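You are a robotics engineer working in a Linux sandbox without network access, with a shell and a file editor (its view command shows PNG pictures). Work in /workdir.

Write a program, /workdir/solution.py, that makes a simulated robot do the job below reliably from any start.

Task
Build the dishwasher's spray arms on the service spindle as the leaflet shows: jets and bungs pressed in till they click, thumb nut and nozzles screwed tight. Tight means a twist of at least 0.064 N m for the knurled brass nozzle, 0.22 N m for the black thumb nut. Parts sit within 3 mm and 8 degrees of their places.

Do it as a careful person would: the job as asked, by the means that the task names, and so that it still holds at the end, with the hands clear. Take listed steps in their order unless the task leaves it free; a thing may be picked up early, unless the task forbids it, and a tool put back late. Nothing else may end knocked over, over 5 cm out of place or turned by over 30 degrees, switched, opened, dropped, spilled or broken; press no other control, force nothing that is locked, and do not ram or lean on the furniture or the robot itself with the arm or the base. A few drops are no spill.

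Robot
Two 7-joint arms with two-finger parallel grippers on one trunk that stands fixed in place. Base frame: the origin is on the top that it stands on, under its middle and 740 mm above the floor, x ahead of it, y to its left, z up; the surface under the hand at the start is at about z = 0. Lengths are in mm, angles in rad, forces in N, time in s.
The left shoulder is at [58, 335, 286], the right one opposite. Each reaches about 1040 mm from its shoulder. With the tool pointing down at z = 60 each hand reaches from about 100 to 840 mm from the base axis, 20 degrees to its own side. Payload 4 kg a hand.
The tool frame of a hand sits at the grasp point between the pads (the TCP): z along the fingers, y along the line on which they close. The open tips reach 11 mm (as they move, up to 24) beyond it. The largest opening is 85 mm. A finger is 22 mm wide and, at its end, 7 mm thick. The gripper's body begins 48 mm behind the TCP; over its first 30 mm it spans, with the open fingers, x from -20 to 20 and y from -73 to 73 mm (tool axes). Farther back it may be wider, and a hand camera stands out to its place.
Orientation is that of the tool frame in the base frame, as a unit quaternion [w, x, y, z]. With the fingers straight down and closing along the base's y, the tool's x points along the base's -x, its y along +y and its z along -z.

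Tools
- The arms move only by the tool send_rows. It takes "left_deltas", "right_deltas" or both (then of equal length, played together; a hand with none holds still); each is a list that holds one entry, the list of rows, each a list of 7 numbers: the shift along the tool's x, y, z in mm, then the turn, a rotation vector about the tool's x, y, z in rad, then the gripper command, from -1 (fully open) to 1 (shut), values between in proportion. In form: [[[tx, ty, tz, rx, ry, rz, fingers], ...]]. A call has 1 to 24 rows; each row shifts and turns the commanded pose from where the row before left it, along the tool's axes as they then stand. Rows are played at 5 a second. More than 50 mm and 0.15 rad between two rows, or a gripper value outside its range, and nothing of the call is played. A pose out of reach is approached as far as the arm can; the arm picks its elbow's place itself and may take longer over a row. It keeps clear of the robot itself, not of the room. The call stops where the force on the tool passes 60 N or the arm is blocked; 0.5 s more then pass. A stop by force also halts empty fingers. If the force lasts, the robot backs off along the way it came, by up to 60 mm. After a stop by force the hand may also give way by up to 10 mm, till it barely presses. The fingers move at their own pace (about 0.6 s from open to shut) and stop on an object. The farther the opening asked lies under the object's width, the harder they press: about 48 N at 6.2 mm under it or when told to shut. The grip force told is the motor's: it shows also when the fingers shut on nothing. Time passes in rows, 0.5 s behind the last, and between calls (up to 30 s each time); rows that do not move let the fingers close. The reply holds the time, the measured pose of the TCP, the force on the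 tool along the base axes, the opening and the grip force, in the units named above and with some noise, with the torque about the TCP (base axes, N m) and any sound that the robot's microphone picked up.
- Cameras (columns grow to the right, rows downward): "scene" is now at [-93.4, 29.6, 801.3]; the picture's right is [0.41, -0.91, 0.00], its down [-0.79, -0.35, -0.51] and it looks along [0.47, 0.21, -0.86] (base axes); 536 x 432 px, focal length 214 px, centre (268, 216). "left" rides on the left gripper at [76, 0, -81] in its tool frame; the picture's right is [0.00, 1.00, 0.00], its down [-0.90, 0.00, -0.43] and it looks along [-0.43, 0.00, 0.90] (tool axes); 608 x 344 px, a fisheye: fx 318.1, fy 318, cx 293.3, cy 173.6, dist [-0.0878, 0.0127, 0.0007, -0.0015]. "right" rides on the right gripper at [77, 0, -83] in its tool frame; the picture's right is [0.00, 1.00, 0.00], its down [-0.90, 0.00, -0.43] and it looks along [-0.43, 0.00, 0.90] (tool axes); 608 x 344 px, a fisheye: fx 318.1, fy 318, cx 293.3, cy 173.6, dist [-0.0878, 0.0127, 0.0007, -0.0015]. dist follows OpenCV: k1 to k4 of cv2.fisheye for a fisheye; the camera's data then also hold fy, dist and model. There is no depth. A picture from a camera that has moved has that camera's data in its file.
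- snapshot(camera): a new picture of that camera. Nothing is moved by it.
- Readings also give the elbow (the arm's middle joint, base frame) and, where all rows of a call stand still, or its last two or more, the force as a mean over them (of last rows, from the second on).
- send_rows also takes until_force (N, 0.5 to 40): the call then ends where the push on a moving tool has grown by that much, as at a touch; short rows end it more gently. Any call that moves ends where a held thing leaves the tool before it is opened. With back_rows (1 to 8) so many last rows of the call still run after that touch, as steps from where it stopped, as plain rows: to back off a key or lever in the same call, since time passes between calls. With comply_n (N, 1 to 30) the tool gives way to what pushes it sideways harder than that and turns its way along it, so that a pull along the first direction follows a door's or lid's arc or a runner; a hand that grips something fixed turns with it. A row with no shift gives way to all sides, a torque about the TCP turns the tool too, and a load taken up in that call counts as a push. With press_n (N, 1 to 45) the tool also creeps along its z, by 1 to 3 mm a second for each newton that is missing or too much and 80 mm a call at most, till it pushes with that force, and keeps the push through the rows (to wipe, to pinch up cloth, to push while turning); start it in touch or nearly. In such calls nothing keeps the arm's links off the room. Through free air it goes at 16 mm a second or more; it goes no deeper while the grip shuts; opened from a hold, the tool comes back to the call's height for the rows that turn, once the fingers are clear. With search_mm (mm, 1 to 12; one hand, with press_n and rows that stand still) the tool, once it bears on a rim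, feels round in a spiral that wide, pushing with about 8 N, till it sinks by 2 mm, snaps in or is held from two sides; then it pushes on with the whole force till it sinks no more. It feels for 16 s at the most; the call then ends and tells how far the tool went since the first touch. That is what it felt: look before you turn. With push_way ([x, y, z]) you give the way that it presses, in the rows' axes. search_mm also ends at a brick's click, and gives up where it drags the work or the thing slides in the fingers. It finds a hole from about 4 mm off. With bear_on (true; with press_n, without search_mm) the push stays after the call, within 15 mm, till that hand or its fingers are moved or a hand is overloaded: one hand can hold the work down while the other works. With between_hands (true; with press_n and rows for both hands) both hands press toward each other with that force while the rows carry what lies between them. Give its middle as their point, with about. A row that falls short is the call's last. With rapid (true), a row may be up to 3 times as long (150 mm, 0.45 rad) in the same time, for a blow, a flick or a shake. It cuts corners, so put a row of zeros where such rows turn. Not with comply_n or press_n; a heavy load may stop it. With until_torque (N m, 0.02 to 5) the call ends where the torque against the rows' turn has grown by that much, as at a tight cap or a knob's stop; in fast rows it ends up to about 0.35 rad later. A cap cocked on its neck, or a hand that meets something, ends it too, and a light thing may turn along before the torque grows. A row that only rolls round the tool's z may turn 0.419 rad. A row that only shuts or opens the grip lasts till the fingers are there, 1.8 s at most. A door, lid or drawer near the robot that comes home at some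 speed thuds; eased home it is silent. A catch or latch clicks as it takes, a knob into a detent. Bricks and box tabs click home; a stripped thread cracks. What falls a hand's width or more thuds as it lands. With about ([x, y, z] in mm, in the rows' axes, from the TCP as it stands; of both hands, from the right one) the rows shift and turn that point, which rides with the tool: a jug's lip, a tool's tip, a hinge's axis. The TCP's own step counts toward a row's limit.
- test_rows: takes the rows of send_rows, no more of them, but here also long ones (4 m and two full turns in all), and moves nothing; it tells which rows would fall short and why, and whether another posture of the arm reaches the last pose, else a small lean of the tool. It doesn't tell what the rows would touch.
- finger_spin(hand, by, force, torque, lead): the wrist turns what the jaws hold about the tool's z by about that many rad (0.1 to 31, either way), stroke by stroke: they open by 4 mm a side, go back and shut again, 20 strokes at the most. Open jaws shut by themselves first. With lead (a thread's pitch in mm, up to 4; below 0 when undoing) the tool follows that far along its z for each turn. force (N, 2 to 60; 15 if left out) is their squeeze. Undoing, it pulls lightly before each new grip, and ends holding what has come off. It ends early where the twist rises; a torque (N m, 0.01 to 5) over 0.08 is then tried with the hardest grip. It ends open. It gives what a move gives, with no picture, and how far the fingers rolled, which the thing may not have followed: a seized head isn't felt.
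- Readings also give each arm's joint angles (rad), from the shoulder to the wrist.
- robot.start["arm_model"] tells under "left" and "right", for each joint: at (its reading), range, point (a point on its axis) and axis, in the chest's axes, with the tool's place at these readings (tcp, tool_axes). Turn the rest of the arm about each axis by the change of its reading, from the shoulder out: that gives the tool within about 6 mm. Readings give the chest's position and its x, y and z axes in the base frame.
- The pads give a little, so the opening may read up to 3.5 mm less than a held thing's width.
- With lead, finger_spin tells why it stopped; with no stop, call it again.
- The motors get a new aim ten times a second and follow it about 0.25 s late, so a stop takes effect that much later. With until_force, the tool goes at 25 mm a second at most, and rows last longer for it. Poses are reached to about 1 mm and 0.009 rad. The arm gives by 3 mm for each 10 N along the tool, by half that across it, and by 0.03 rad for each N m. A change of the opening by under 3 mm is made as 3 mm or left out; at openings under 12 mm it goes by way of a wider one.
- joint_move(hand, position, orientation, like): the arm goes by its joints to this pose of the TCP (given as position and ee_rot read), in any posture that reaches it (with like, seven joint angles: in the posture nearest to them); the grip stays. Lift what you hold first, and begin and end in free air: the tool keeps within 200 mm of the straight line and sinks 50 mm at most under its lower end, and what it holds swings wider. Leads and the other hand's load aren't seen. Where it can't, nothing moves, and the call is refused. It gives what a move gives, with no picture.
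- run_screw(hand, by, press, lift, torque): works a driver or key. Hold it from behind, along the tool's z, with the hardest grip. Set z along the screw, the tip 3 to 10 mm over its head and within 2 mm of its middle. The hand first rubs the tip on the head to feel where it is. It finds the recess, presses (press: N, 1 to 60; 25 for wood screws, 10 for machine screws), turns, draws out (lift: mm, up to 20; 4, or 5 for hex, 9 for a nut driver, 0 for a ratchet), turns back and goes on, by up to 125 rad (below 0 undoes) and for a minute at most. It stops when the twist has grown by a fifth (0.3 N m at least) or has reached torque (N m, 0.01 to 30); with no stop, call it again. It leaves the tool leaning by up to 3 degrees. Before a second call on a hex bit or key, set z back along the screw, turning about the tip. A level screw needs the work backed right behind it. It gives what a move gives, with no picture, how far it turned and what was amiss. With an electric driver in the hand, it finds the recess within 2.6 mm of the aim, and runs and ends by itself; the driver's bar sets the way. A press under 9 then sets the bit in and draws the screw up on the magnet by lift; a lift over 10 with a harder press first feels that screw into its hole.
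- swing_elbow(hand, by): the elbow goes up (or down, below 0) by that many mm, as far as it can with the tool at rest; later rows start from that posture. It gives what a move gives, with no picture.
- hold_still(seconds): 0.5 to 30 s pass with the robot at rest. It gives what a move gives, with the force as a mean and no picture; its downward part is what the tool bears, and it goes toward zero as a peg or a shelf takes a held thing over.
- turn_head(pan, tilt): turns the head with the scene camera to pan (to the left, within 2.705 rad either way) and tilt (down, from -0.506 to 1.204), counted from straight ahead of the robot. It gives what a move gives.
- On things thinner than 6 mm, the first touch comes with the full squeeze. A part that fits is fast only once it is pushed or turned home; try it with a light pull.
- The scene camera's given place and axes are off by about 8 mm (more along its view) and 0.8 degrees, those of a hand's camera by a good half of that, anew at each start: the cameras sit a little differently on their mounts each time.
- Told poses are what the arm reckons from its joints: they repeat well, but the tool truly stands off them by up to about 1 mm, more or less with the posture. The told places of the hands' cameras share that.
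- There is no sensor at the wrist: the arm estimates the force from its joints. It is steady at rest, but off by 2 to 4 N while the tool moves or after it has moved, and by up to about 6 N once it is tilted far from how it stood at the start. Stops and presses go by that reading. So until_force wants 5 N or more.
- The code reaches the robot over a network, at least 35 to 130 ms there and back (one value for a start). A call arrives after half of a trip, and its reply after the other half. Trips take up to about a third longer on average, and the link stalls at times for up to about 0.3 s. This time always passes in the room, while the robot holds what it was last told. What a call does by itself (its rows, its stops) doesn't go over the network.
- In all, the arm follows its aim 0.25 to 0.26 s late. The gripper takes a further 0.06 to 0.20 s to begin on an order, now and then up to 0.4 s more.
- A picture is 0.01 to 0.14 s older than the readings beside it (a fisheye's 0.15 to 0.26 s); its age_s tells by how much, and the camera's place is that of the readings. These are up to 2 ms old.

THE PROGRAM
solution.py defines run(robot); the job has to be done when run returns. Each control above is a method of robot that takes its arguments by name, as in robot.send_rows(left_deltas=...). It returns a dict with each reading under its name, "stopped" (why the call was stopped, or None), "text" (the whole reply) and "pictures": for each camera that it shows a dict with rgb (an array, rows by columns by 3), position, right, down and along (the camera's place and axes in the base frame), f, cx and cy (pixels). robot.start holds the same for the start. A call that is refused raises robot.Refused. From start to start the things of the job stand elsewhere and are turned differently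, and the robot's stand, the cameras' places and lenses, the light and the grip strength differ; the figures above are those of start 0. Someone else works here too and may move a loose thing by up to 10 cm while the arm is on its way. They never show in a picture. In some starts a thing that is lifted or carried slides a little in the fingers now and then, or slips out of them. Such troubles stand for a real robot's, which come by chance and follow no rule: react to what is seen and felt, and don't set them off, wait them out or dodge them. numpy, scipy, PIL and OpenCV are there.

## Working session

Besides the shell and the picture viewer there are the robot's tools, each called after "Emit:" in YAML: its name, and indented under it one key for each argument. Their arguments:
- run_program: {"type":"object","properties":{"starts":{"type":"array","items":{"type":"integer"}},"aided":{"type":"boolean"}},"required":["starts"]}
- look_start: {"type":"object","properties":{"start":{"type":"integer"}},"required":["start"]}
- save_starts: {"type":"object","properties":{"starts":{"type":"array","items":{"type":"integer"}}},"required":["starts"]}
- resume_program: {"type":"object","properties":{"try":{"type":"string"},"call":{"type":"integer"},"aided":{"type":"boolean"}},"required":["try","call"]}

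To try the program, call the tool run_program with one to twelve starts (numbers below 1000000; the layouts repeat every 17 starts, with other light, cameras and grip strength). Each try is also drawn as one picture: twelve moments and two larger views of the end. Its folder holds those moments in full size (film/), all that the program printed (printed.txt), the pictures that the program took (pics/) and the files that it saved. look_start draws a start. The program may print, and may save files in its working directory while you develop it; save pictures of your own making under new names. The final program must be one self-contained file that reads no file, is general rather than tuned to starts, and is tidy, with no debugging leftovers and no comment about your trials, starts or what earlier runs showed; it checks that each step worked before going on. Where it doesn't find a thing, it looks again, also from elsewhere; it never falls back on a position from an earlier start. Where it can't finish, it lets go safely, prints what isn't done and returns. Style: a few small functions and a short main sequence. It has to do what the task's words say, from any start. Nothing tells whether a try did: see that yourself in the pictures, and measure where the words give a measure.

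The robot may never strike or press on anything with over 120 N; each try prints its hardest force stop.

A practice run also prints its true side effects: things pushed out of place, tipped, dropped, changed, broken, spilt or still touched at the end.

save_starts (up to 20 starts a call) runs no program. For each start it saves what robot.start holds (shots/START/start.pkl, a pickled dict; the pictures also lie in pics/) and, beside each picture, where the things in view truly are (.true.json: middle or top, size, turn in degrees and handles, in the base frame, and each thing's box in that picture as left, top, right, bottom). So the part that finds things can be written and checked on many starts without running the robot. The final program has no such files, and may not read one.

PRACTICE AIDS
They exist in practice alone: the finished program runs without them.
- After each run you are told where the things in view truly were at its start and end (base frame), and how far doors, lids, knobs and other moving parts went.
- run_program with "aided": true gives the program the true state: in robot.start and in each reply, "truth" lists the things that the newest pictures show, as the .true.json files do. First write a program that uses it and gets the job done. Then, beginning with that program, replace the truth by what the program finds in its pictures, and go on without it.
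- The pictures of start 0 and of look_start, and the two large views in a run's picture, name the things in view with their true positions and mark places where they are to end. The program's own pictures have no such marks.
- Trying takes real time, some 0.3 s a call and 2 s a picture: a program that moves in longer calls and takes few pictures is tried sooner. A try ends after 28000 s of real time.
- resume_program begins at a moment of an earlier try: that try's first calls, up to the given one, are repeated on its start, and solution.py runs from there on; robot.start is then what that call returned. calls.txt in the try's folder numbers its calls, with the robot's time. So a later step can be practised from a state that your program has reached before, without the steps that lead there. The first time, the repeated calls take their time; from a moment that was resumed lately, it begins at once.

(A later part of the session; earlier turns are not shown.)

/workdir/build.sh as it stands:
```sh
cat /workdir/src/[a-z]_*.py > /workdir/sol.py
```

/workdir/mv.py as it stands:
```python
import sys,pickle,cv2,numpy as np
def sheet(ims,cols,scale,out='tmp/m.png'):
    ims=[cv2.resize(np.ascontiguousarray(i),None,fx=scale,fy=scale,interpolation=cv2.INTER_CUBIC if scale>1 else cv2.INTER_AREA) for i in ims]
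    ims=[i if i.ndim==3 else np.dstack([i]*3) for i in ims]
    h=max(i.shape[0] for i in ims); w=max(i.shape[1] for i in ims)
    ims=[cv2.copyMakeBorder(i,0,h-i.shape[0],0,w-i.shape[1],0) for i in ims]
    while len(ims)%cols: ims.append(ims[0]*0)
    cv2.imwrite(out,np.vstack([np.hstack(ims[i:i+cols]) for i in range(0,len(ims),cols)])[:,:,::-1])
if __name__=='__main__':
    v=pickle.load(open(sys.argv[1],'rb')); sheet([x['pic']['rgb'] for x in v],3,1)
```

```bash
cd /workdir && cat src/f_plan.py src/g_look.py
```

```text
# ---------------------------------------------------------------- planning

TRAVEL = 155    # the height of the finger tips on their way from one place to the next
HOVER = 45      # how far above a grip the hand looks at the thing
STANDOFF = 130  # how far from a held thing the other hand begins to reach for it
SKIM = 1.3      # the finger tips' distance from what a thing lies on


@dataclass
class Grip:
    pose: np.ndarray    # of the tool in the thing's frame
    width: float
    cost: float = 0
    entry: float = 0    # how far the hand comes in from the side, to reach under something

    @property
    def free_foot(self):
        """How far the thing's foot stands out below the fingers."""
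        return apply(self.pose, [[x, 0, reach(self.width)] for x in (-PAD, PAD)])[:, 2].min()


@dataclass
class Descent:
    """How an arm brings its hand straight down to a pose."""
    arm: Arm
    pose: np.ndarray
    top: np.ndarray
    joints: np.ndarray
    opening: float
    cost: float
    aside: np.ndarray   # from the pose to where the hand comes down


def cheapest(options):
    return min(filter(None, options), key=lambda option: option.cost, default=None)


def pinch(width, tilt, x, z):
    """The tool leaning by tilt from z towards x, with the lower corner of the finger tips at (x, z)."""
    return shift(x, 0, z) @ turn("y", tilt) @ DOWN @ shift(PAD, 0, -reach(width))


def leans(kind, pose):
    """Tells whether a part rests aslant, which is hard to read from pictures."""
    return bool(kind.leans) and 0.3 < abs(pose[2, 2]) < 0.87


def stance(kind, pose):
    """1 for a part that stands upright, -1 for one upside down, 0 for one on its side."""
    return 0 if leans(kind, pose) else round(pose[2, 2])


def aliases(kind, pose):
    """The poses in which a thing looks the same."""
    if stance(kind, pose) or not kind.round:
        return [pose @ turn("z", a) for a in range(0, 360, 10 if kind.round else 180)]
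    return [pose] if len(kind.pieces) > 1 else [pose, pose @ turned_over(kind)]


def upright_grip(kind):
    return Grip(pinch(kind.width, 0, PAD, kind.hold), kind.width)


def building_grips(kind, up):
    """Grips that leave the foot of a part in some stance free."""
    width, flip = kind.width, turn("z", 180)
    if not kind.round:
        return [Grip(pinch(width, tilt, x + PAD, kind.hold), width, abs(x) / 60 + abs(tilt) / 40)
                for tilt, x in product((0, 20, 35), (-70, -40, -25, 25, 40, 70)) if up == 1]
    if up == 1:
        return [upright_grip(kind)] + [
            Grip(pinch(width, tilt, x, kind.hold) @ side, width, tilt / 50)
            for (tilt, x), side in product(((18, 7), (32, 4), (45, 3)), (np.eye(4), flip))]
    return [Grip(pinch(width, tilt, 2 * PAD * np.cos(np.radians(tilt)) - width / 2 + SKIM, z), width, 0.5 * (z < 8))
            for tilt, z in ((58, 5.5), (65, 5.5), (69, 8.5), (74, 8.5), (80, 8.5)) if up == 0]


def moving_grips(kind, up):
    """Grips that only serve to take a part in some stance somewhere else."""
    sides = np.eye(4), turn("z", 180)
    if up == 1:
        return building_grips(kind, up)
    if not kind.round:
        roll, width, height = (180, kind.width, kind.height) if up else (90, kind.height, kind.width)
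        return [Grip(inv(settled(kind, "x", roll)) @ pinch(width, 0, x + PAD, height - 12) @ side, width, abs(x) / 30)
                for x, side in product((20, -20, 40, -40, 70, -70), sides)]
    if up:
        return [Grip(pinch(kind.width, 135, SKIM - kind.width / 2, kind.height - 17) @ side, kind.width) for side in sides]
    corners, grips = np.vstack(kind.pieces), []
    slants = (0, 11), (0, 16), (10, 9), (15, 16), (20, 6), (30, 4), (40, 2), (55, 0), (68, -2), (78, -3)
    for a, (tilt, x), side in product(range(0, 360, 15), slants, sides):
        ground = shift(-kind.width / 2, 0, 0.55 * kind.height) @ turn("y", 90) @ turn("z", a)
        across = apply(inv(ground), corners)[:, 1]
        width = np.ptp(across)
        for roll in (0, 12, -12) if tilt < 20 else (0,):
            axle = ground @ shift(0, across.min() + width / 2, kind.width / 2) @ turn("x", roll)
            grips.append(Grip(axle @ pinch(width, tilt, x, SKIM + abs(roll) / 3 - kind.width / 2) @ side, width,
                              tilt / 50 + (x > PAD) / 2 + abs(roll) / 10 + 1.5 * (a % 90 > 0) + 0.7 * (a % 180 > 0),
                              entry=50 * (tilt > 50)))
    return grips


def descent(scene, arm, pose, grip, thing=None, near=None):
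    """How an arm gets its fingers round a thing for a grip at a pose, in a posture near some joint angles, or None."""
    near = arm.joints if near is None else near
    gap, aside = partial(scene.gap, skip=thing), unit(pose[:3, 2] * [-1, -1, 0]) * grip.entry
    foot = shift(*aside) @ pose
    top = shift(z=max(TRAVEL - apply(pose, UP * reach(grip.width))[2], 60)) @ foot
    way = [top, shift(z=HOVER) @ foot, pose]
    if not np.isfinite(arm.posture(way, near)[1]):
        return None
    for spare in (14, 7) if grip.width else (0,):
        hand = hand_balls(round(grip.width + spare))
        if gap(carried([shift(*aside * i / 5) @ pose for i in range(5 if grip.entry else 1)], hand)) < 0.2:
            continue
        room = gap(carried([shift(z=h) @ foot for h in (4, 12, 25, 45, 70, 100)], hand))
        if room > (4 if spare > 7 else 1.2):
            joints, effort = arm.posture(way, near, gap)
            cost = grip.cost + effort + 0.4 * max(5 - room, 0) + 0.4 * (spare == 7) + scene.whim()
            return None if joints is None else Descent(arm, pose, top, joints, grip.width + spare, cost, aside)
    return None


def descent_to(scene, arm, grip, kind, pose, thing=None, near=None):
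    """The best descent that puts a grip on a thing at a pose."""
    return cheapest(descent(scene, arm, alias @ grip.pose, grip, thing, near) for alias in aliases(kind, pose))


@dataclass
class Carry:
    thing: Thing
    grip: Grip
    take: Descent
    leave: Descent

    @property
    def cost(self):
        return self.take.cost + self.leave.cost + 0.7 * self.take.arm.parked


def seatings(scene, seat, up):
    """For a part in some stance: the grips with which it can be seated, each with its descent."""
    options = [(grip, descent_to(scene, arm, grip, seat.kind, seat.pose(scene.stand, seat.lowest(grip))))
               for arm, grip in product(scene.ready, building_grips(seat.kind, up))]
    return sorted((option for option in options if option[1]), key=lambda option: option[1].cost)


def best_carry(scene, thing, pose, options):
    """The best way to take a thing from a pose to its seat, or None."""
    best = None
    for grip, leave in options:
        if best is None or leave.cost + grip.cost < best.cost:
            take = descent_to(scene, leave.arm, grip, thing.kind, pose, thing, leave.joints)
            best = cheapest([best, take and Carry(thing, grip, take, leave)])
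    return best


def plan_building(scene, seat, things):
    """The best way to take one of some things straight to a seat, or None."""
    stances = {thing: stance(seat.kind, thing.pose) for thing in things if not leans(seat.kind, thing.pose)}
    options = {up: seatings(scene, seat, up) for up in set(stances.values())}
    return cheapest(best_carry(scene, thing, thing.pose, options[up]) for thing, up in stances.items())


def free_grounds(scene, arm, thing):
    """For one free place on the bench after another, the ways in which a thing could be turned there; roomy ones first."""
    kind, y = thing.kind, scene.stand.middle[1]
    places = np.array([(x, y + dy, 0) for x in range(180 if kind.round else 120, 521, 30) for dy in range(-390, 391, 30)])
    effort = (np.abs(np.linalg.norm((places - arm.shoulder)[:, :2], axis=1) - 430)
              + 0.4 * np.linalg.norm(places - thing.middle, axis=1))
    headings = range(0, 360, 360 if kind.round and stance(kind, thing.pose) == 1 else 30)
    for x_spare, y_spare in (40, 40), (10, 25):
        x_half, y_half = kind.span + x_spare, (kind.span if kind.round else kind.width / 2) + y_spare
        footprint = fill((-x_half, x_half), (-y_half, y_half), (3, 19), 8)
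        for place in places[effort.argsort()]:
            grounds = [shift(*place) @ turn("z", a) for a in headings]
            grounds = [ground for ground in grounds if scene.gap(carried(ground, footprint), thing) > 2]
            if grounds:
                yield grounds


def leaving_attitudes(kind, up):
    """How a part is let go, and how it is taken up later; a spray arm on its edge is leant till it falls flat."""
    if kind.round:
        return [settled(kind, "y", -90 * (up < 1))] * 2
    return settled(kind, "x", 45 * (up == 0)), np.eye(4)


def counter_grip(kind, grip):
    """The other hand's grip on a spray arm, from its other face."""
    return turn("z", 180) @ turned_over(kind) @ grip


def plan_leaving(scene, take, thing, grip, seat):
    """The best descent that leaves a thing on the free bench, such that it can be taken from there to a seat.

    A spray arm that lies upside down is left there by the other hand.
    """
    kind, arm, near, up = thing.kind, take.arm, take.joints, stance(thing.kind, thing.pose)
    if up == -1 and not kind.round:
        arm, near, grip = scene.other(arm), None, replace(grip, pose=counter_grip(kind, grip.pose))
    first, later = leaving_attitudes(kind, up)
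    options = seatings(scene, seat, stance(kind, later))
    places = list(islice(free_grounds(scene, arm, thing), 90))
    for grounds in places[::max(len(places) // 30, 1)]:
        leaves = []
        for ground in grounds:
            leave = descent_to(scene, arm, grip, kind, ground @ first, thing, near)
            onward = leave and best_carry(scene, thing, ground @ later, options)
            if onward:
                leave.cost += onward.cost
                leaves.append(leave)
        if leaves:
            return cheapest(leaves)
    return None


def plan_meeting(scene, giver, taker, across):
    """Where one hand holds its load out to the other, which comes in from across: both tool poses and postures."""
    gap, plans = partial(scene.gap, skip=giver.load), []
    for x, y, z, a, roll in product((300, 400, 500), (0, 120, -120), (200, 280, 360), (0, 30, -30), range(0, 360, 90)):
        pose = shift(x, y, z) @ turn("z", a) @ turn("x", 90 * np.sign(giver.shoulder[1])) @ turn("z", roll)
        ways = [pose, pose @ shift(z=-STANDOFF)], [pose @ across @ shift(z=-STANDOFF), pose @ across]
        if min(gap(carried(way, bulk(arm))) for way, arm in zip(ways, (giver, taker))) > 20:
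            (first, effort), (second, more) = (arm.posture(way, arm.joints, gap) for way, arm in zip(ways, (giver, taker)))
            plans.append((effort + more + z / 100 + scene.whim(), (pose, first), (ways[1][0], second)))
    cost, *plan = min(plans, key=lambda plan: plan[0], default=[np.inf])
    if not np.isfinite(cost):
        raise Setback("the hands find no place to meet")
    return plan


def plan_moving(scene, thing, seat):
    """A way to move a thing to where it is easier to take, or None."""
    takes = []
    for grip in sorted(moving_grips(thing.kind, stance(thing.kind, thing.pose)), key=lambda grip: grip.cost):
        if len(takes) > 3 and grip.cost > min(cost for cost, _, _ in takes):
            break
        for arm in scene.ready:
            take = descent_to(scene, arm, grip, thing.kind, thing.pose, thing)
            if take:
                takes.append((take.cost + 0.7 * arm.parked, grip, take))
    for _, grip, take in sorted(takes, key=lambda option: option[0])[:4]:
        leave = plan_leaving(scene, take, thing, replace(grip, entry=0), seat)
        if leave:
            return Carry(thing, grip, take, leave)
    return None


# ---------------------------------------------------------------- looking

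OVERVIEW = [(340, 380, 0), (300, 700, 45), (560, 640, 30), (640, 330, 0), (580, 40, -20), (330, 60, -45)]
STOCK = {BIG_BLOCK: 1, SMALL_BLOCK: 1, WASH_ARM: 1, RINSE_ARM: 1, JET: 6, BUNG: 2, NOZZLE: 2, RING: 1, SLEEVE: 1, NUT: 1}


def look(arm):
    time.sleep(0.3)     # pictures lag behind the arm
    return View(arm, arm.robot.snapshot(camera=arm.side)["pictures"][arm.side])


def camera_over(point, height, side, lean=0):
    """Tool poses from which the hand's camera sees a point from a side, from above or leaning down to it."""
    over = shift(*point[:2]) @ turn("z", side) @ turn("y", lean) @ shift(z=height)
    return [over @ turn("y", tilt) @ shift(45) @ CAMERA_AHEAD for tilt in (0, -15, 15)]


def overview(scene, arm):
    """Pictures of the bench before one arm, from above all that may stand on it."""
    views, mirror = [], np.sign(arm.shoulder[1])
    for x, y, a in OVERVIEW:
        if not scene.stand or abs(y * mirror - scene.stand.middle[1]) < 600:
            if scene.visit(arm, [shift(x, y * mirror, TALLEST + 55) @ turn("z", a * mirror) @ CAMERA_AHEAD]):
                views.append(look(arm))
    return views


def find_stand(scene, views):
    for spot in spots(PLATE, views, 0.6):
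        pose, score = identify(PLATE, views, spot, [])
        if score > 0.3:
            ahead = heading(pose[:, 0]) + 180 * (pose[0, 0] < 0)
            scene.stand = Thing(PLATE, shift(*pose[:2, 3]) @ turn("z", ahead), loose=False)
            return scene.things.append(scene.stand)


def calibrate(scene, arm, views):
    """Looks at the stand from all sides to learn how the camera sits on the hand; returns the pictures that can be trusted."""
    stand, close = scene.stand, []
    out = unit((stand.middle - arm.shoulder) * [1, 1, 0])
    for side, height in ((135, 190), (45, 230), (-45, 190), (-135, 230)):
        if any(scene.visit(arm, camera_over(stand.middle - out * back, height, heading(out) + side)) for back in (0, 90, 170)):
            close.append(look(arm))
    if len(close) < 3:
        return []
    shares = {view: view.share(PLATE.colour) for view in views + close}
    pose = fit(PLATE, stand.pose, shares, (12, 8, 5, 3, 2, 1.5, 1.5), 0.02 if scene.ready else 50, 0.01, 0.01, arm)
    if match(PLATE, pose, shares) < 0.5:
        return []
    stand.pose = pose
    scene.ready.append(arm)
    return views + close


def in_work_area(scene, middle, far, x, y):
    """Tells whether a place near a point belongs to this job, rather than to the next one or to the leaflet."""
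    i, j = np.round((np.array([x, y]) - CORNER[:2]) / CELL).astype(int)
    return np.hypot(x - middle[0], y - middle[1]) < far and abs(y - scene.stand.middle[1]) < 520 and scene.heights[i, j] < 100


def survey(scene):
    """Finds the stand, the parts, and what else is in the way."""
    views = []
    for arm in scene.arms:
        arm.nudge(UP * max(TALLEST + 55 - arm.pose[2, 3], 0), 40)
    for arm in scene.arms:
        if not scene.stand or np.linalg.norm((scene.stand.middle - arm.shoulder)[:2]) < 830:
            scene.use(arm)
            wide = overview(scene, arm)
            if not scene.stand:
                find_stand(scene, wide)
            if scene.stand:
                scene.set_clutter(clutter(views + wide, scene.things))
                views += calibrate(scene, arm, wide)
    if not scene.ready:
        raise Setback("the stand is not to be seen")
    scene.set_clutter(clutter(views, scene.things))
    for view in views:
        view.hide(scene.fixtures)
    for kind, count in STOCK.items():
        scene.things += detect(kind, count, views, scene.things, partial(in_work_area, scene, scene.stand.middle, np.inf))
    scene.set_clutter(clutter(views, scene.things))
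    for kind, count in STOCK.items():
        if kind.hold:
            scene.lost += [Thing(kind, scene.stand.pose)] * (count - sum(thing.kind is kind for thing in scene.things))


def glance(scene, point, side, lean):
    """A picture of a place on the bench, by whichever arm gets there."""
    for arm in sorted(scene.ready, key=lambda arm: np.linalg.norm(point - arm.shoulder) + 300 * arm.parked):
        out = unit((point - arm.shoulder) * [1, 1, 0])
        scene.use(arm)
        arm.asked = FULL
        for height, along in product((200, 280), (0, 90, -90, 170)):
            if scene.visit(arm, camera_over(point + out * along, height, side + (0 if lean else heading(out)), lean)):
                arm.fingers(FULL)
                view = look(arm)
                return [view]
    return []


def lookalikes(scene, kind):
    """The solids of known things that the colour does not tell from a kind."""
    return [s for thing in scene.things for s in thing.solids
            if thing.kind.colour == kind.colour or kind.colour == "grey" and thing.kind.colour in MIRRORING]


def seek(scene, lost):
    """Looks for a lost thing: near its last place, under the spray arms, and all over the bench."""
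    kind, near = lost.kind, lost.middle
    looks = [(np.array([x, scene.stand.middle[1] + y, 0]), (60, -60), 0) for x in (210, 450) for y in range(-400, 401, 200)]
    looks += [(apply(scene.stand.pose @ SPINDLE, [0, y, 0]), (155, 205), 40) for y in (70, -70)]
    looks.sort(key=lambda item: np.linalg.norm(item[0] - near))
    found = []
    for place, sides, lean in [(near * [1, 1, 0], (60, -60), 0), *looks]:
        views = [view for side in sides for view in glance(scene, place, side + 10 * scene.whim(), lean)]
        views += lost.views
        for view in views:
            view.hide(scene.fixtures + lookalikes(scene, kind))
        for middle, far in (near, 15), (place, 110 if lean else 190):
            found += detect(kind, 1, views, scene.things, partial(in_work_area, scene, middle, far))
        if any(thing.score > 0.7 for thing in found):
            break
    if not found:
        raise Setback(f"a {kind.name} is not to be found")
    thing = max(found, key=lambda thing: thing.score)
    thing.sure = np.linalg.norm(thing.middle - near) < 3
    scene.things.append(thing)
    scene.set_clutter(scene.heights * ~(covered(thing) & (scene.heights < 60)))


def close_look(scene, arm, thing):
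    """Mends a thing's pose by a picture from just above it; returns the move that the hand's aim needs."""
    kind, before, view = thing.kind, thing.pose, look(arm)
    view.hide(scene.fixtures)
    close, views = {view: view.share(kind.colour)}, (*thing.views, view)
    if len(edges(view, close[view], kind, before, 1)[0]) < 20 or view.drowns(kind.colour, thing.middle):
        return np.eye(4)
    pose = fit(kind, before, close, (6, 4, 2, 1.5))
    there = match(kind, pose, close) > 0.45
    if kind.round:
        there = there and (thing.sure or not lies_otherwise(scene, kind, pose, views))
        spin = Rotation.align_vectors([pose[:3, 2]], [before[:3, 2]])[0].as_matrix()
        pose = frame(apply(pose, kind.middle), spin) @ shift(*-thing.middle) @ before
    else:
        pose = fit(kind, pose, clearest(views, kind.colour, thing.middle, 6), (6, 3, 1.5))
    if there and np.linalg.norm(apply(pose, kind.middle) - thing.middle) < (5 if kind.round else 3):
        thing.pose = pose
    elif not thing.sure:
        thing.gone, thing.views = True, (view,)
        raise Setback(f"the {kind.name} does not lie as it did")
    return thing.pose @ inv(before)


def lies_otherwise(scene, kind, pose, views):
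    """Tells whether the pictures favour another attitude for a round part."""
    other, score = identify(kind, views, (*apply(pose, kind.middle)[:2], 0), scene.things)
    tilt = angle(other[:3, 2], pose[:3, 2])
    if tilt > 150:
        return len(views) > 1 and len(kind.pieces) > 1 and abs(pose[2, 2]) < 0.5
    return len(views) > 1 and tilt > 15 and score > match(kind, pose, clearest(views, kind.colour, pose[:3, 3])) + 0.03


def has_slid(arm):
    """Tells by a picture whether a small coloured part has slid along the finger pads."""
    view, kind = look(arm), arm.load.kind
    share, slides, steps = ramp(view.share(kind.colour), 0, 0.3), np.arange(-12, 13), np.arange(-14, 15, 2)
    scores = np.zeros(len(slides))
    for i, slide in enumerate(slides):
        points, pixels, ways = outline(view, kind, arm.pose @ shift(slide) @ inv(arm.grip))
        between = np.abs(apply(inv(arm.pose), points)[:, 1]) < kind.width / 4
        scores[i] = np.mean(-np.sign(steps) * sample(share, pixels[between, None] + ways[between, None] * steps[:, None]))
    return scores.max() > scores[np.abs(slides) <= 3].max() + 0.05
```

```bash
cd /workdir && cat src/d_vision.py src/e_find.py dev.py; cat tmp/sc.py tmp/ed.py vw.py lg.sh; cat tmp/q14.py; ls | head -80
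```

```text
# ---------------------------------------------------------------- pictures

MIRRORING = ("grey", "white", "black")      # the sides of such things take on the green of the bench


def ramp(value, none, full):
    return np.clip((value - none) / (full - none), 0, 1)


class View:
    """A hand camera's picture, with its colours taken relative to the green of the bench."""

    def __init__(self, arm, picture):
        self.arm = arm
        self.mount = frame(picture["position"], np.transpose([picture[k] for k in ("right", "down", "along")]))
        self.focal, self.centre = np.array([picture["f"], picture["fy"]]), np.array([picture["cx"], picture["cy"]])
        self.bend = [*picture["dist"][::-1], 1]
        rgb = cv2.GaussianBlur(picture["rgb"].astype(np.float32), (0, 0), 0.6)
        self.seen = cv2.erode(self.free_field(rgb), np.ones((7, 7), np.uint8), borderValue=0).astype(np.float32)
        red, green, blue = cv2.split(rgb / self.bench_colour(rgb[self.seen > 0]))
        self.light = (red + green + blue) / 3
        self.purple = ((red + blue) / 2 - green) / (self.light + 0.1)
        self.warm = (red - blue) / (self.light + 0.1)
        bench = (1 - self.share("any")) * self.seen
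        self.light /= (cv2.blur(self.light * bench, (61, 61)) + 0.03) / (cv2.blur(bench, (61, 61)) + 0.03)

    def free_field(self, rgb):
        """The pixels inside the lens circle that the fingers leave free."""
        free = np.ones(rgb.shape[:2], np.uint8)
        _, labels = cv2.connectedComponents((cv2.blur(rgb, (3, 3)).max(2) < 6).astype(np.uint8))
        free[np.isin(labels, labels[[0, 0, -1, -1], [0, -1, 0, -1]]) & (labels > 0)] = 0
        balls = carried(self.arm.pose, hand_balls(round(self.arm.opening))[:-len(HAND)])
        sizes = (balls[:, 3] + 4) * self.focal[0] / np.linalg.norm(balls[:, :3] - self.pose[:3, 3], axis=1)
        for (u, v), size in zip(self.project(balls[:, :3]), sizes):
            cv2.circle(free, (int(u), int(v)), int(size), 0, -1)
        return free

    def hide(self, solids):
        """Leaves out of the picture what some solids cover."""
        corners = np.array(list(product((-1, -0.5, 0, 0.5, 1), (-1, 1), (-1, 1))))[:, None]
        for middle, half, radius in solids:
            pixels = self.project(apply(middle, (corners * half + circle(radius + 1.5, 12)).reshape(-1, 3)))
            cv2.fillConvexPoly(self.seen, cv2.convexHull(pixels.astype(np.int32)), 0)

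    @staticmethod
    def bench_colour(pixels):
        pixels = pixels[::5] + 1
        tint = pixels / pixels[:, 1:2]
        green = (pixels[:, 1] > 45) & (tint[:, 0] < 1.03) & (tint[:, 2] < 0.95) & (tint[:, 0] + tint[:, 2] < 1.8)
        if green.sum() < 200:
            return np.float32([125, 138, 107])
        return np.median(tint[green], 0) * np.percentile(pixels[green, 1], 70).astype(np.float32)

    @property
    def pose(self):
        return self.mount @ self.arm.lens

    def project(self, points):
        pose = self.pose
        local = (points - pose[:3, 3]) @ pose[:3, :3]
        out = np.hypot(local[..., 0], local[..., 1]) + 1e-9
        tilt = np.minimum(np.arctan2(out, local[..., 2]), 1.5)
        return local[..., :2] * (tilt * np.polyval(self.bend, tilt ** 2) / out)[..., None] * self.focal + self.centre

    def drowns(self, colour, point):
        """Tells whether a white part would be lost in the glare round a point."""
        pixels = self.project(point + circle(26, 18))[None]
        return colour == "white" and np.sum(sample(self.seen, pixels) * np.sign(sample(self.light, pixels) - 1.6)) > 0

    def share(self, colour):
        """How well each pixel has a colour: 0 for not at all, 1 or more for clearly."""
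        purple, warm, light = self.purple, self.warm, self.light
        if colour == "blue":
            return ramp(-warm, 0.25, 0.7)
        if colour == "red":
            return ramp(purple, 0.22, 0.42) * ramp(warm, 0.2, 0.6)
        if colour == "brass":
            return ramp(warm - 3 * purple, 0.25, 0.85)
        if colour == "wood":
            return ramp(warm, 0.2, 0.5)
        if colour == "any":
            return np.maximum(ramp(purple, 0.02, 0.11), ramp(np.abs(warm), 0.2, 0.5))
        plain = ramp(np.abs(warm), 0.5, 0.3)
        if colour == "black":
            return ramp(cv2.blur(purple, (3, 3)), 0.025, 0.09) * plain * ramp(light, 1, 0.7)
        if colour == "white":
            return ramp(purple, 0.04, 0.105) * plain * np.log(np.maximum(light / 0.7, 1)) / 0.5
        return ramp(purple, 0.05, 0.125)


def sample(image, pixels):
    return cv2.remap(image, pixels.astype(np.float32), None, cv2.INTER_LINEAR)


def outline(view, kind, pose):
    """Points on a thing's silhouette, their pixels, and the way out of it there."""
    eye, hulls, found = view.pose[:3, 3], [], []
    for piece in kind.pieces:
        corners = apply(pose, piece)
        up = np.abs(pose[2, :3]).argmax()
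        if kind.colour in MIRRORING and (abs(pose[2, 2]) > 0.8 or not kind.round):
            corners = corners[(piece - kind.middle)[:, up] * pose[2, up] > 0]
        flat = ((corners - eye)[:, :2] * eye[2] / (eye[2] - corners[:, 2:])).astype(np.float32)
        order = cv2.convexHull(flat, returnPoints=False).ravel()
        hulls.append(np.column_stack([corners, flat])[[*order, order[0]]])
    for hull in hulls:
        along = np.append(0, np.linalg.norm(np.diff(hull[:, 3:], axis=0), axis=1).cumsum())
        stops = np.linspace(0, along[-1], int(min(along[-1] / 1.5, 150)), endpoint=False)
        points = np.column_stack([np.interp(stops, along, column) for column in hull.T])
        pixels = view.project(points[:, :3])
        ways = unit(np.roll(pixels, -1, 0) - np.roll(pixels, 1, 0))[:, ::-1] * [-1, 1]
        outer = [all(cv2.pointPolygonTest(other[:, 3:].astype(np.float32), point[3:].tolist(), False) < 0
                     for other in hulls if other is not hull) for point in points]
        found.append(np.column_stack([points[:, :3], pixels, ways])[outer])
    return np.split(np.vstack(found), [3, 5], 1)


def edges(view, share, kind, pose, within):
    """For the visible points of the silhouette: how far out the picture's edge lies, and how clear it is."""
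    points, pixels, ways = outline(view, kind, pose)
    steps = np.arange(-within - 3, within + 3.1, 0.25)
    lines = pixels[:, None] + ways[:, None] * steps[:, None]
    seen = sample(view.seen, lines[:, len(steps) // 2 + np.array([-8, 8])]).min(1) > 0.99
    slope = np.arange(-12, 13) * np.exp(-(np.arange(-12, 13) / 6.5) ** 2)
    drop = -ndimage.correlate1d(sample(share, lines), slope / slope[13:].sum())[:, 12:-12]
    drop *= sample(view.seen, lines)[:, 12:-12]
    best = (drop * (1 - 0.4 * (steps[12:-12] / within) ** 2)).argmax(1)
    return points[seen], ways[seen], steps[12:-12][best][seen], drop[np.arange(len(best)), best][seen], seen.mean()


def match(kind, pose, shares):
    """How clearly a thing shows at a pose, from 0 to 1; shares holds the colour's share for each view."""
    clear, weights, most = [], [], 0
    for view, share in shares.items():
        ray = view.pose[:3, 3] - pose[:3, 3]
        zoom = max(0.75 * view.focal[0] / np.linalg.norm(ray), 1)
        _, _, miss, drop, seen = edges(view, share, kind, pose, round(5 * zoom) / 2)
        most = max(most, seen if kind.round else 1)
        if len(miss) > 10:
            glare = np.clip(np.median(miss) / zoom, -1.25, 0.5)
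            clear += list(ramp(drop, 0.1, 0.65) * np.exp(-(miss / zoom - glare) ** 2))
            weights += [unit(ray)[2] ** 2 / (ray @ ray)] * len(miss)
    return np.average(clear, weights=weights) * min(0.3 + most, 1) if len(clear) > 15 else 0.0


def fit(kind, pose, shares, within=(6, 3, 1.5), roam=50, rise=0.1, lean=0.2, lens_of=None):
    """Lays a thing's silhouette on the edges in the pictures, searching so many mm to either side.

    roam, rise and lean tell how far its place, height and tilt may give.
    With lens_of, that arm's camera mount is fitted too.
    """
    lens = [8, 8, 8, 0.02, 0.02, 0.02] if lens_of else [1e-6] * 6
    stiff = np.array([roam, roam, rise, np.radians(lean), np.radians(lean), roam / 100, *lens, 1]) ** -2.0
    total = np.zeros(13)
    for span in within:
        middle, rows, misses, clear = apply(pose, kind.middle), [], [], []
        for view, share in shares.items():
            eye, axes = view.pose[:3, 3], view.pose[:3, :3]
            width = round(max(span * view.focal[0] / np.linalg.norm(eye - middle), 2))
            points, ways, miss, drop, _ = edges(view, share, kind, pose, width)
            slope = np.einsum("nkj,nj->nk", view.project(points[:, None] + np.eye(3)) - view.project(points)[:, None], ways)
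            rows.append(np.column_stack([slope, np.cross(points - middle, slope), -slope @ axes,
                                         -np.cross(points - eye, slope) @ axes, np.ones(len(points))]))
            misses.append(miss)
            clear.append(ramp(drop, 0.15, 0.6))
        rows, misses, clear = np.vstack(rows), np.concatenate(misses) - total[12], np.concatenate(clear)
        step = np.zeros(13)
        for tolerance in span * np.array([2, 1, 0.6, 0.4, 0.4]):
            weights = clear / (1 + ((misses - rows @ step) / tolerance) ** 2) ** 2
            step = np.linalg.solve(rows.T * weights @ rows + np.diag(stiff), rows.T @ (weights * misses) - stiff * total)
        total += step
        pose = frame(middle + step[:3], Rotation.from_rotvec(step[3:6]).as_matrix()) @ shift(*-middle) @ pose
        if lens_of:
            lens_of.lens = lens_of.lens @ frame(step[6:9], Rotation.from_rotvec(step[9:12]).as_matrix())
    return pose


# ---------------------------------------------------------------- finding things

PLAN = np.stack(np.meshgrid(np.arange(-20, 760, 2.0), np.arange(-800, 1100, 2.0), [0], indexing="ij"), -1)[:, :, 0]


def plan_of(kind, views, measure):
    """A measure of a kind's colour all over the bench, as seen from above."""
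    level = PLAN + UP * (kind.height if kind.colour in MIRRORING else 11)
    total, weights = np.zeros(PLAN.shape[:2], np.float32), 0.02
    for view in views:
        pixels = view.project(level)
        seen = sample(view.seen, pixels)
        weight = seen * unit(view.pose[:3, 3] - level)[..., 2].astype(np.float32) ** 4
        total, weights = total + weight * measure(sample(view.share(kind.colour), pixels), seen), weights + weight
    return total / weights


def roundness(radius, plan, seen):
    """For each place of a plan: on how much of a circle round it the colour falls off sharply."""
    slopes, votes = np.dstack(np.gradient(plan)), 0
    for way in circle(1, 16)[:, :2].astype(np.float32):
        drop = ramp(slopes @ -way, 0, 0.15) * seen
        votes += np.max([np.roll(drop, np.round(way * (radius + more) / -2).astype(int), (0, 1)) for more in (-2, 0, 2)], 0)
    return votes / 16


def likeness(kind, plan, a):
    """For each place of a plan: how much more colour lies on a kind's footprint than around it."""
    size = int(kind.span / 2) + 9
    body = np.zeros((2 * size + 1,) * 2, np.uint8)
    corners = apply(turn("z", a), np.vstack(kind.pieces))[:, 1::-1] / 2 + size
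    cv2.fillConvexPoly(body, cv2.convexHull(corners.round().astype(np.int32)), 1)
    away = ndimage.distance_transform_edt(1 - body)
    rim = (away > 2) & (away < 7)
    return cv2.filter2D(plan, -1, body / body.sum() - rim / rim.sum())


def spots(kind, views, least=0.15):
    """Places (x, y, heading) at which the pictures look like a kind, best first."""
    headings = [0] if kind.round else np.arange(-90, 90, 5)
    if kind.round and kind.colour in MIRRORING:     # the stand's plate can be as white or as black
        scores = [plan_of(kind, views, partial(roundness, kind.width / 2))]
    else:
        plan = plan_of(kind, views, lambda share, _: share)
        scores = [likeness(kind, plan, a) for a in headings]
    best = np.max(scores, 0)
    peaks = np.argwhere((best == ndimage.maximum_filter(best, int(kind.width / 2))) & (best > least))
    return [(*PLAN[i, j, :2], headings[np.argmax([score[i, j] for score in scores])])
            for i, j in sorted(peaks, key=lambda peak: -best[tuple(peak)])]


def settled(kind, axis, degrees):
    """A thing turned about its middle and let down onto the bench."""
    pose = turn(axis, degrees) @ shift(*-kind.middle)
    return shift(z=-apply(pose, np.vstack(kind.pieces))[:, 2].min()) @ pose


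def turned_over(kind):
    return shift(z=kind.height) @ turn("x", 180)


def rolled_up(pose):
    """A round part's pose, turned about its axis so that its own x points up as far as it can."""
    return pose @ turn("z", heading(pose[2]))


def rests(kind, ground):
    """The ways a thing may have come to rest at a place."""
    if not kind.round:
        on_edge = [ground @ turn("y", taper) @ settled(kind, "x", 90) for taper in (-2, 0, 2) if kind.hold]
        return [ground, *on_edge]
    headed = len(kind.pieces) > 1
    return [ground] + [ground @ turned_over(kind)] * headed + [
        ground @ turn("z", a) @ settled(kind, "y", -tilt)
        for tilt, a in product((90, *kind.leans), range(0, 360 if headed else 180, 45))]


def floor_at(things, point):
    """The height of what a part at a point lies on."""
    return max([0] + [thing.kind.height for thing in things if not thing.kind.hold and thing.inside(point) > -3])


def clearest(views, colour, point, count=4):
    """The views that show a point best, each with its share of a colour."""
    rays = {view: view.pose[:3, 3] - point for view in views
            if sample(view.seen, view.project(point[None, None]))[0, 0] and not view.drowns(colour, point)}
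    ranked = sorted(rays, key=lambda view: np.linalg.norm(rays[view]) / unit(rays[view])[2])
    return {view: view.share(colour) for view in ranked[:count]}


def right_way_round(kind, pose, views):
    """A lying part's pose or its reverse, whichever the pictures favour one by one."""
    reverse = pose @ turned_over(kind)
    singles = [{view: share} for view, share in clearest(views, kind.colour, pose[:3, 3], 6).items()]
    return max(pose, reverse, key=lambda p: sum(match(kind, fit(kind, p, one, (4, 3, 1.5)), one) for one in singles))


def right_way_up(kind, pose, views):
    """A spray arm's pose or the one turned over, whichever has the holes of its top where the pictures show them."""
    hole = np.vstack([circle(radius, 12) for radius in (1.5, 3, 4.5, 6)])

    def shown(pose, view, x):
        points = apply(pose, hole + [x, 0, kind.height])
        pixels, facing = view.project(points)[None], max(unit(view.pose[:3, 3] - points[0]) @ pose[:3, 2], 0)
        marks = np.log(sample(view.light, pixels) + 0.05).std() + sample(view.share("blue"), pixels).mean()
        return sample(view.seen, pixels).min() * facing * (marks - 0.12)

    holes = JET_HOLES if kind is WASH_ARM else NOZZLE_HOLES
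    return max(pose, pose @ turned_over(kind), key=lambda p: sum(shown(p, view, x) for view in views for x in holes))


def doubt(kind, pose):
    """What speaks against a part leaning, or standing on its head or on a narrow rim."""
    if pose[2, 2] < -0.8:
        return 0.1
    if not kind.round or pose[2, 2] > 0.8:
        return 0
    return max(0.6 - kind.height / kind.width, 0) + 0.03 * (abs(pose[2, 2]) > 0.3)


def identify(kind, views, spot, things):
    """The best pose for a thing of a kind near a spot, and how clearly it shows there."""
    x, y, a = spot
    shares = clearest(views, kind.colour, np.array([x, y, 11.0]), 4 if kind.round else 8)
    if not shares:
        return None, 0
    within = (14, 8, 4, 2, 1.5) if not kind.round else (kind.width / 3, 4, 3, 1.5)
    fits = [(floor, fit(kind, pose, shares, within))
            for floor in {floor_at(things, point) for point in circle(12, 8) + [x, y, 0]}
            for pose in rests(kind, shift(x, y, floor) @ turn("z", a))]
    scores = [match(kind, pose, shares) - doubt(kind, pose) - 0.15 * (floor != floor_at(things, apply(pose, kind.middle)))
              for floor, pose in fits]
    pose, score = fits[np.argmax(scores)][1], max(scores)
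    if not kind.hold:
        return pose, score
    if len(kind.pieces) > 1 and abs(pose[2, 2]) < 0.3 < score:
        pose = fit(kind, right_way_round(kind, pose, views), shares, (3, 1.5))
    leaning = fit(kind, pose, shares, within, rise=4, lean=20)
    better = match(kind, leaning, shares) - doubt(kind, leaning)
    if angle(leaning[:3, 2], pose[:3, 2]) > (10 if kind.round else 1.5) and better > score + 0.12:
        pose, score = leaning, better
    return rolled_up(pose) if kind.round else right_way_up(kind, pose, shares), score


def detect(kind, count, views, things, allowed):
    """Up to so many things of a kind that are none of the known things."""
    def free(x, y, others):
        solids = [s for t in others if t.loose or not kind.round or kind.colour in MIRRORING for s in t.solids]
        return clearance(np.array([x, y, 12 if kind.round else 10, 3.0]), solids) > 0

    places = [spot for spot in spots(kind, views) if allowed(*spot[:2]) and free(*spot[:2], things)]
    found = []
    for pose, score in sorted((identify(kind, views, spot, things) for spot in places[:count + 5]), key=lambda pair: -pair[1]):
        if score > 0.45 and len(found) < count and free(*apply(pose, kind.middle)[:2], found):
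            found.append(Thing(kind, pose, kind.hold > 0, tuple(views), score))
    return found


def covered(thing):
    """The cells of the bench under a thing and just around it."""
    local = np.abs(apply(inv(thing.pose), FLOOR + thing.middle * UP) - thing.kind.middle)
    return (local < thing.kind.size / 2 + 12).all(-1)


def clutter(views, things):
    """How high something may stand on each cell of the bench, leaving out the known things."""
    benches = {view: cv2.erode(np.uint8((cv2.blur(view.share("any"), (3, 3)) < 0.3) * view.seen), np.ones((5, 5)))
               for view in views}
    heights, standing = np.zeros(FLOOR.shape[:2]), np.ones(FLOOR.shape[:2], bool)
    for thing in things:
        standing &= ~covered(thing)
    for z in np.arange(CELL / 2, TALLEST, CELL):
        for view, bench in benches.items():
            u, v = np.clip(view.project(FLOOR[standing] + UP * z), 0, np.subtract(bench.shape[::-1], 1)).astype(int).T
            standing[standing] = bench[v, u] == 0
        heights += standing * CELL
    heights = np.where(heights > CELL, heights, ndimage.grey_opening(heights, 3))
    past_ends = np.sum(heights == 0, 0) < 10    # there is room for a hand, but no ground for a part
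    return np.where(past_ends & np.any([sample(view.seen, view.project(FLOOR)) for view in views], 0), CELL, heights)


# ======== development tail (logging only) ========
import pickle as _pk, traceback as _tb
np.set_printoptions(precision=1, suppress=True, linewidth=170)
_L = open('log.txt', 'w', buffering=1); _S = dict(t=0, n=0, views=[], truth=None)
def _log(*a): print('%7.1f' % _S['t'], *a, file=_L)
def note(sc, text):
    _log('!! SETBACK', text); print('%.0f setback: %s' % (_S['t'], text))
    _pk.dump(dict(things=[(t.kind.name, t.pose, t.loose) for t in sc.things], H=sc.heights, joints=[a.joints for a in sc.arms], ready=[a.side for a in sc.ready]), open('scene%d.pkl' % _S['t'], 'wb'))
class _Proxy:
    def __init__(s, r): s._r = r; s.start = r.start; s.Refused = r.Refused
    def __getattr__(s, name):
        def call(**k):
            _S['n'] += 1
            try: o = getattr(s._r, name)(**k)
            except s.Refused as e: _log('   #%d' % _S['n'], name, 'REFUSED', e); raise
            _S['t'] = o.get('time', _S['t'])
            if name == 'snapshot': _S['truth'] = o.get('truth'); _S['pic'] = o['pictures'][k['camera']]; return o
            side = k.get('hand') or ('left' if 'left_deltas' in k else 'right')
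            ex = ' | '.join(l for l in o['text'].split('\n') if not l.startswith(('left_', 'right_', 'chest', 'head', 'time')) and 'joints allow' not in l)
            ex = ex.replace("the force on the tool changed by as much as was asked; the commanded pose now lies on the row's line, as far along as the tool got", 'FORCE')
            opts = {a: (np.round(b, 2).tolist() if not isinstance(b, str) else b) for a, b in k.items() if a not in ('hand', 'left_deltas', 'right_deltas', 'position', 'orientation', 'like', 'push_way')}
            _log('   #%d' % _S['n'], name[:5], side[0], opts or '', np.array(o[side + '_position']), 'F', np.array(o[side + '_force']), 'w', o[side + '_opening'], 'g%.0f' % o[side + '_grasp_force'], ex[:330])
            return o
        return call
def _true(kind, near):
    c = [t for t in _S['truth'] or [] if kind.name in t['name'] and 'leaf' not in t['name']]
    if not c: return ''
    t = min(c, key=lambda t: np.linalg.norm(np.array(t['centre']) - near))
    return 'TRUE err %s tilt %d yaw %d' % (near - t['centre'], t['tilt'], t['yaw'])
def _th(t): return '%s %s tilt %.0f hd %.1f' % (t.kind.name, t.middle, angle(t.pose[:3, 2], UP), heading(-t.pose[:3, 2] if t.kind.round else t.pose[:3, 0]))
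def _wrap(name, before=None, after=None):
    f = globals()[name]
    def g(*a, **k):
        if before: _log(name, before(*a, **k))
        t = time.process_time(); r = f(*a, **k)
        if after: _log(name, '->', after(r, *a, **k), '(%.1fs)' % (time.process_time() - t))
        return r
    globals()[name] = g
def _carry(c, *a): return c and '%s by %s tilt %.0f/%.0f grip %.1f cost %.1f/%.1f spare %.0f/%.0f to %s' % (_th(c.thing), c.take.arm.side, angle(c.take.pose[:3, 2], -UP), angle(c.leave.pose[:3, 2], -UP), c.grip.cost, c.take.cost, c.leave.cost, c.take.opening - c.grip.width, c.leave.opening - c.grip.width, c.leave.pose[:3, 3])
def _keep(v, arm):
    _S['views'].append(dict(side=arm.side, pic=dict(_S['pic']), pose=arm.pose, w=arm.opening, truth=_S['truth'], lens=arm.lens, time=_S['t'], n=_S['n'])); return 'view %d' % (len(_S['views']) - 1)
_wrap('look', after=_keep)
_wrap('plan_building', after=_carry); _wrap('plan_moving', after=_carry)
_wrap('survey', after=lambda r, sc: '\n' + '\n'.join('      ' + _th(t) for t in sc.things) + '\n' + str([(a.side, a.lens[:3, 3]) for a in sc.ready]))
_wrap('seek', lambda sc, l: (l.kind.name, l.middle), lambda r, sc, l: _th(sc.things[-1]) + ' score %.2f ' % sc.things[-1].score + _true(l.kind, sc.things[-1].middle))
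_wrap('close_look', after=lambda r, sc, arm, t: '%s moved %s %s' % (_th(t), t.middle - apply(inv(r), t.middle), _true(t.kind, t.middle)))
_wrap('insert', lambda sc, c, s: (s.kind.name, s.x, s.y, c.leave.pose[:3, 3]))
_wrap('hand_over', lambda sc, c: c.leave.pose[:3, 3])
for _n in ('press_home', 'screw_tight', 'fit_part', 'clear_seat'): _wrap(_n, lambda sc, s: (s.kind.name, s.x, s.y))
_wrap('put_down', lambda sc, l: l.pose[:3, 3]); _wrap('wiggle', lambda *a: ''); _wrap('take', lambda sc, c: c.take.pose[:3, 3])
_run = run
def run(robot):
    try: _run(_Proxy(robot))
    except Exception: _log(_tb.format_exc()); raise
    finally: _pk.dump(_S['views'], open('views.pkl', 'wb')); print('time %.0f, cpu %.0f' % (_S['t'], time.process_time()))
import sys; sys.path.insert(0,'/workdir'); sys.path.insert(0,'/workdir/tmp')
from off import *
from p1 import park,setq,R
K={k.name:k for k in(PLATE,BIG_BLOCK,SMALL_BLOCK,WASH_ARM,RINSE_ARM,JET,BUNG,NOZZLE,RING,SLEEVE,NUT)}
def scene(run,t):
    d=pickle.load(open(f'runs/{run}/scene{t}.pkl','rb'))
    arms=[Arm(R,'left'),Arm(R,'right')]; sc=Scene(arms); sc.things=[Thing(K[n],p,l) for n,p,l in d['things']]; sc.stand=sc.things[0]; sc.set_clutter(d['H']); sc.ready=[a for a in arms if a.side in d['ready']]
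    for a,q in zip(arms,d['joints']): setq(a,q)
    return sc
def why(sc,arm,q):
    out={}
    hand = ROUGH if arm.load is None else np.vstack([ROUGH, carried(inv(arm.grip), arm.load.kind.balls)])
    for nm,B in(('hand',carried(arm.forward(q)[2],hand).reshape(-1,4)),('link',arm.link_balls(q).reshape(-1,4))):
        room = ndimage.map_coordinates(sc.room, (B[:, :3] - CORNER).T / CELL, order=1, mode="nearest")
        out[nm]=dict(clutter=round((room-B[:,3]).min()),robot=round(clearance(B,ROBOT)),things=round(clearance(B,[s for t in sc.things if t is not arm.load for s in t.solids])),other=round(clearance(B,[s for o in sc.arms if o is not arm for s in o.solids()])))
    return out
def sub(f,a,b):
    f='/workdir/src/'+f; s=open(f).read(); assert s.count(a)==1,(f,a,s.count(a)); open(f,'w').write(s.replace(a,b))
def between(f,a,b,new):
    f='/workdir/src/'+f; s=open(f).read(); assert s.count(a)==1,(f,a,s.count(a)); i=s.index(a); j=s.index(b,i+1) if b else len(s); open(f,'w').write(s[:i]+new+s[j:])
# vw.py run t0 t1 [kind]: views between two times
import sys; from off import *
def views(run,t0,t1):
    raw=pickle.load(open(f'runs/{run}/views.pkl','rb')); L={r['side']:r['lens'] for r in raw}; out=[]
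    arms={k:Stub(k) for k in L}
    for r in raw:
        if t0<=r['time']<=t1:
            a=arms[r['side']]; a.lens=L[r['side']]; a.pose=r['pose']; a.opening=r['w']; v=View(a,r['pic']); v.rgb=r['pic']['rgb']; v.truth=r['truth']; v.tool=r['pose']; v.t=r['time']; out.append(v)
    return out
if __name__=='__main__':
    ims=[]; a=sys.argv[1:]
    for i in range(0,len(a),3): ims+=[v.rgb for v in views(a[i],float(a[i+1]),float(a[i+2]))]
    sheet(ims,min(len(ims),3),1 if len(ims)<3 else .8)
#!/bin/sh
# lg.sh run from to : compact log between two times
awk -v a=$2 -v b=$3 '$1+0>=a && $1+0<=b' runs/$1/log.txt | grep -v 'look -> view' | sed -e 's/send_ //' -e "s/{'until_force': 8}/uf/" -e 's/stopped in row [0-9]* ([a-z]* hand)://' -e 's/  */ /g' -e 's/\[ /[/g' | cut -c1-${4:-230}
import sys; sys.path.insert(0,'/workdir')
from vw import *
ims=[]
for run,t in (('039_start117',666.4),('039_start117',721),('039_start119',521),('039_start119',576),('039_start116',350)):
    v=views(run,t-3,t+1)[-1]; ims.append(v.rgb[120:344,170:420]); print(run,v.t)
for run,t0,t1 in (('039_start112',1160,1172),('039_start112',1240,1262)):
    ims+=[cv2.resize(v.rgb,None,fx=.5,fy=.5,interpolation=cv2.INTER_AREA)[:,27:277] for v in views(run,t0,t1)]
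sheet(ims,5,1.25)
__pycache__
ba0.py
build.sh
core.py
core2.py
core3.py
dev.py
drop.py
ex1.py
kin0.py
lg.sh
lib0.py
meas.py
mk.sh
mkd.sh
mont.py
mv.py
off.py
ov.py
pics
runs
shots
sol.py
solution.py
src
st.py
start0
tmp
vis0.py
vw.py
```

```bash
cd /workdir && ls runs/039_start113 runs/039_start113/film; python3 tmp/q14.py; cat off.py | head -40
```

```text
runs/039_start113:
calls.txt
film
film.png
log.txt
pics
printed.txt
scene413.pkl
solution.py
views.pkl

runs/039_start113/film:
00_0s.png
01_48s.png
02_86s.png
03_146s.png
04_214s.png
05_297s.png
06_459s.png
07_637s.png
08_829s.png
09_1037s.png
10_1229s.png
11_1411s.png
039_start117 666.4
039_start117 721.0
039_start119 521.2
039_start119 575.9
039_start116 350.2
# offline helpers
import os; os.system('sh /workdir/build.sh')
from sol import *
import pickle,glob,time
from mv import sheet
np.set_printoptions(precision=2,suppress=True,linewidth=170)
class Stub:
    def __init__(s,side): s.side=side; s.lens=np.eye(4)
def load(f):
    raw=pickle.load(open(f,'rb')); arms={k:Stub(k) for k in('left','right')}; V=[]; T={}
    for r in raw:
        a=arms[r['side']]; a.pose=r['pose']; a.opening=r['w']; v=View(a,r['pic']); v.rgb=r['pic']['rgb']; V.append(v)
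        v.tag=r.get('tag'); v.t=r.get('t'); v.truth=r['truth']
        for t in r['truth'] or []: T[(t['name'],*t['centre'])]=t
    return V,arms,list(T.values())
def draw(v,things,im=None,s=1):
    im=cv2.resize(v.rgb if im is None else im,None,fx=s,fy=s,interpolation=cv2.INTER_CUBIC).copy()
    for k,p in things:
        _,px,w=outline(v,k,p)
        for (u,x),d in zip(px,w):
            cv2.circle(im,(int(((u+.5)*s-.5)*16),int(((x+.5)*s-.5)*16)),8,(255,0,255),-1,cv2.LINE_AA,4)
    return im
def crop(v,things,pt,r=40,s=4,im=None):
    big=draw(v,things,im,s); u,w=((v.project(np.array([pt],float))[0]+.5)*s).astype(int); big=cv2.copyMakeBorder(big,*[r*s*3]*4,0)
    u=np.clip(u,-r*s,big.shape[1]-7*r*s); w=np.clip(w,-r*s,big.shape[0]-7*r*s)
    return big[w+2*r*s:w+4*r*s,u+2*r*s:u+4*r*s]
def cmp(th,T):
    c=[t for t in T if th.kind.name in t['name']]
    m=th.middle; tilt=angle(th.pose[:3,2],UP); hd=heading(-th.pose[:3,2]) if th.kind.round else heading(th.pose[:3,0])
    s='%-14s %s tilt %3.0f hd %4.0f'%(th.kind.name,m.round(1),tilt,hd)
    if c:
        t=min(c,key=lambda t:np.linalg.norm(t['centre']-m)); s+='  err %s tilt %d yaw %d'%((m-t['centre']).round(1),t['tilt'],t['yaw'])
    return s
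STARTS=(17,18,20,21,23,26,28,32)
```

View /workdir/tmp/m.png

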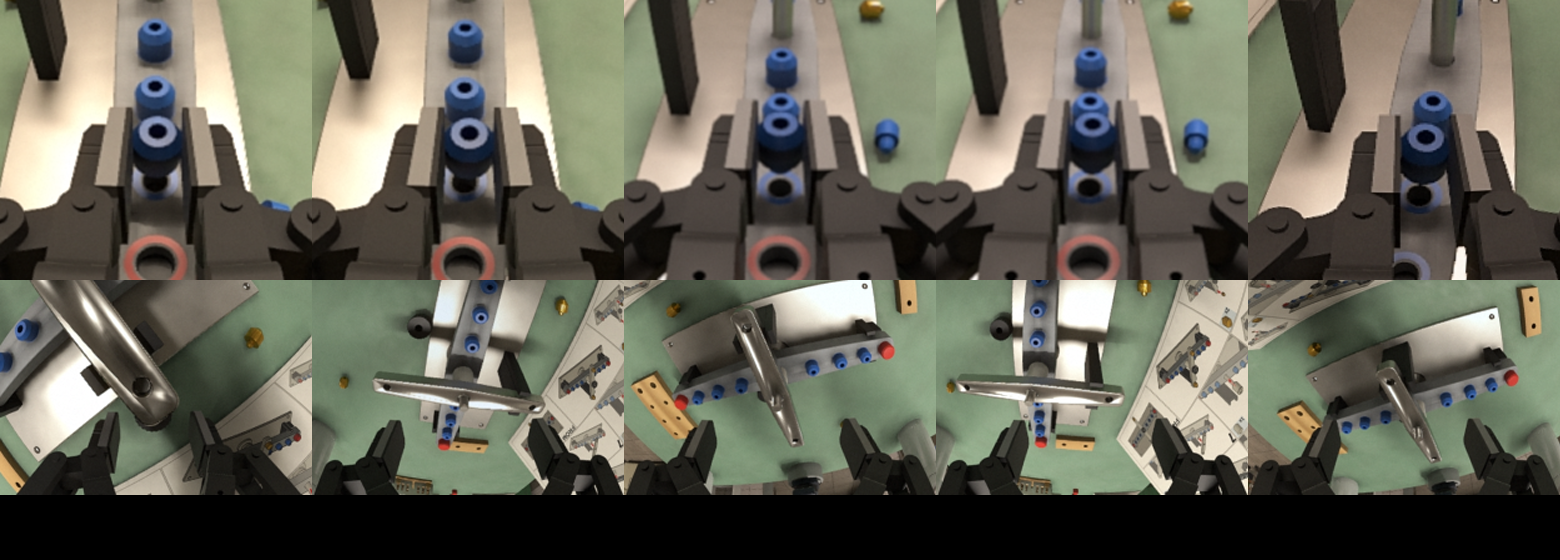

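```bash
cd /workdir && python3 -c "
from PIL import Image
im=Image.open('runs/039_start113/film.png'); print(im.size)
"; cat mv.py
```

```text
(1280, 1000)
import sys,pickle,cv2,numpy as np
def sheet(ims,cols,scale,out='tmp/m.png'):
    ims=[cv2.resize(np.ascontiguousarray(i),None,fx=scale,fy=scale,interpolation=cv2.INTER_CUBIC if scale>1 else cv2.INTER_AREA) for i in ims]
    ims=[i if i.ndim==3 else np.dstack([i]*3) for i in ims]
    h=max(i.shape[0] for i in ims); w=max(i.shape[1] for i in ims)
    ims=[cv2.copyMakeBorder(i,0,h-i.shape[0],0,w-i.shape[1],0) for i in ims]
    while len(ims)%cols: ims.append(ims[0]*0)
    cv2.imwrite(out,np.vstack([np.hstack(ims[i:i+cols]) for i in range(0,len(ims),cols)])[:,:,::-1])
if __name__=='__main__':
    v=pickle.load(open(sys.argv[1],'rb')); sheet([x['pic']['rgb'] for x in v],3,1)
```

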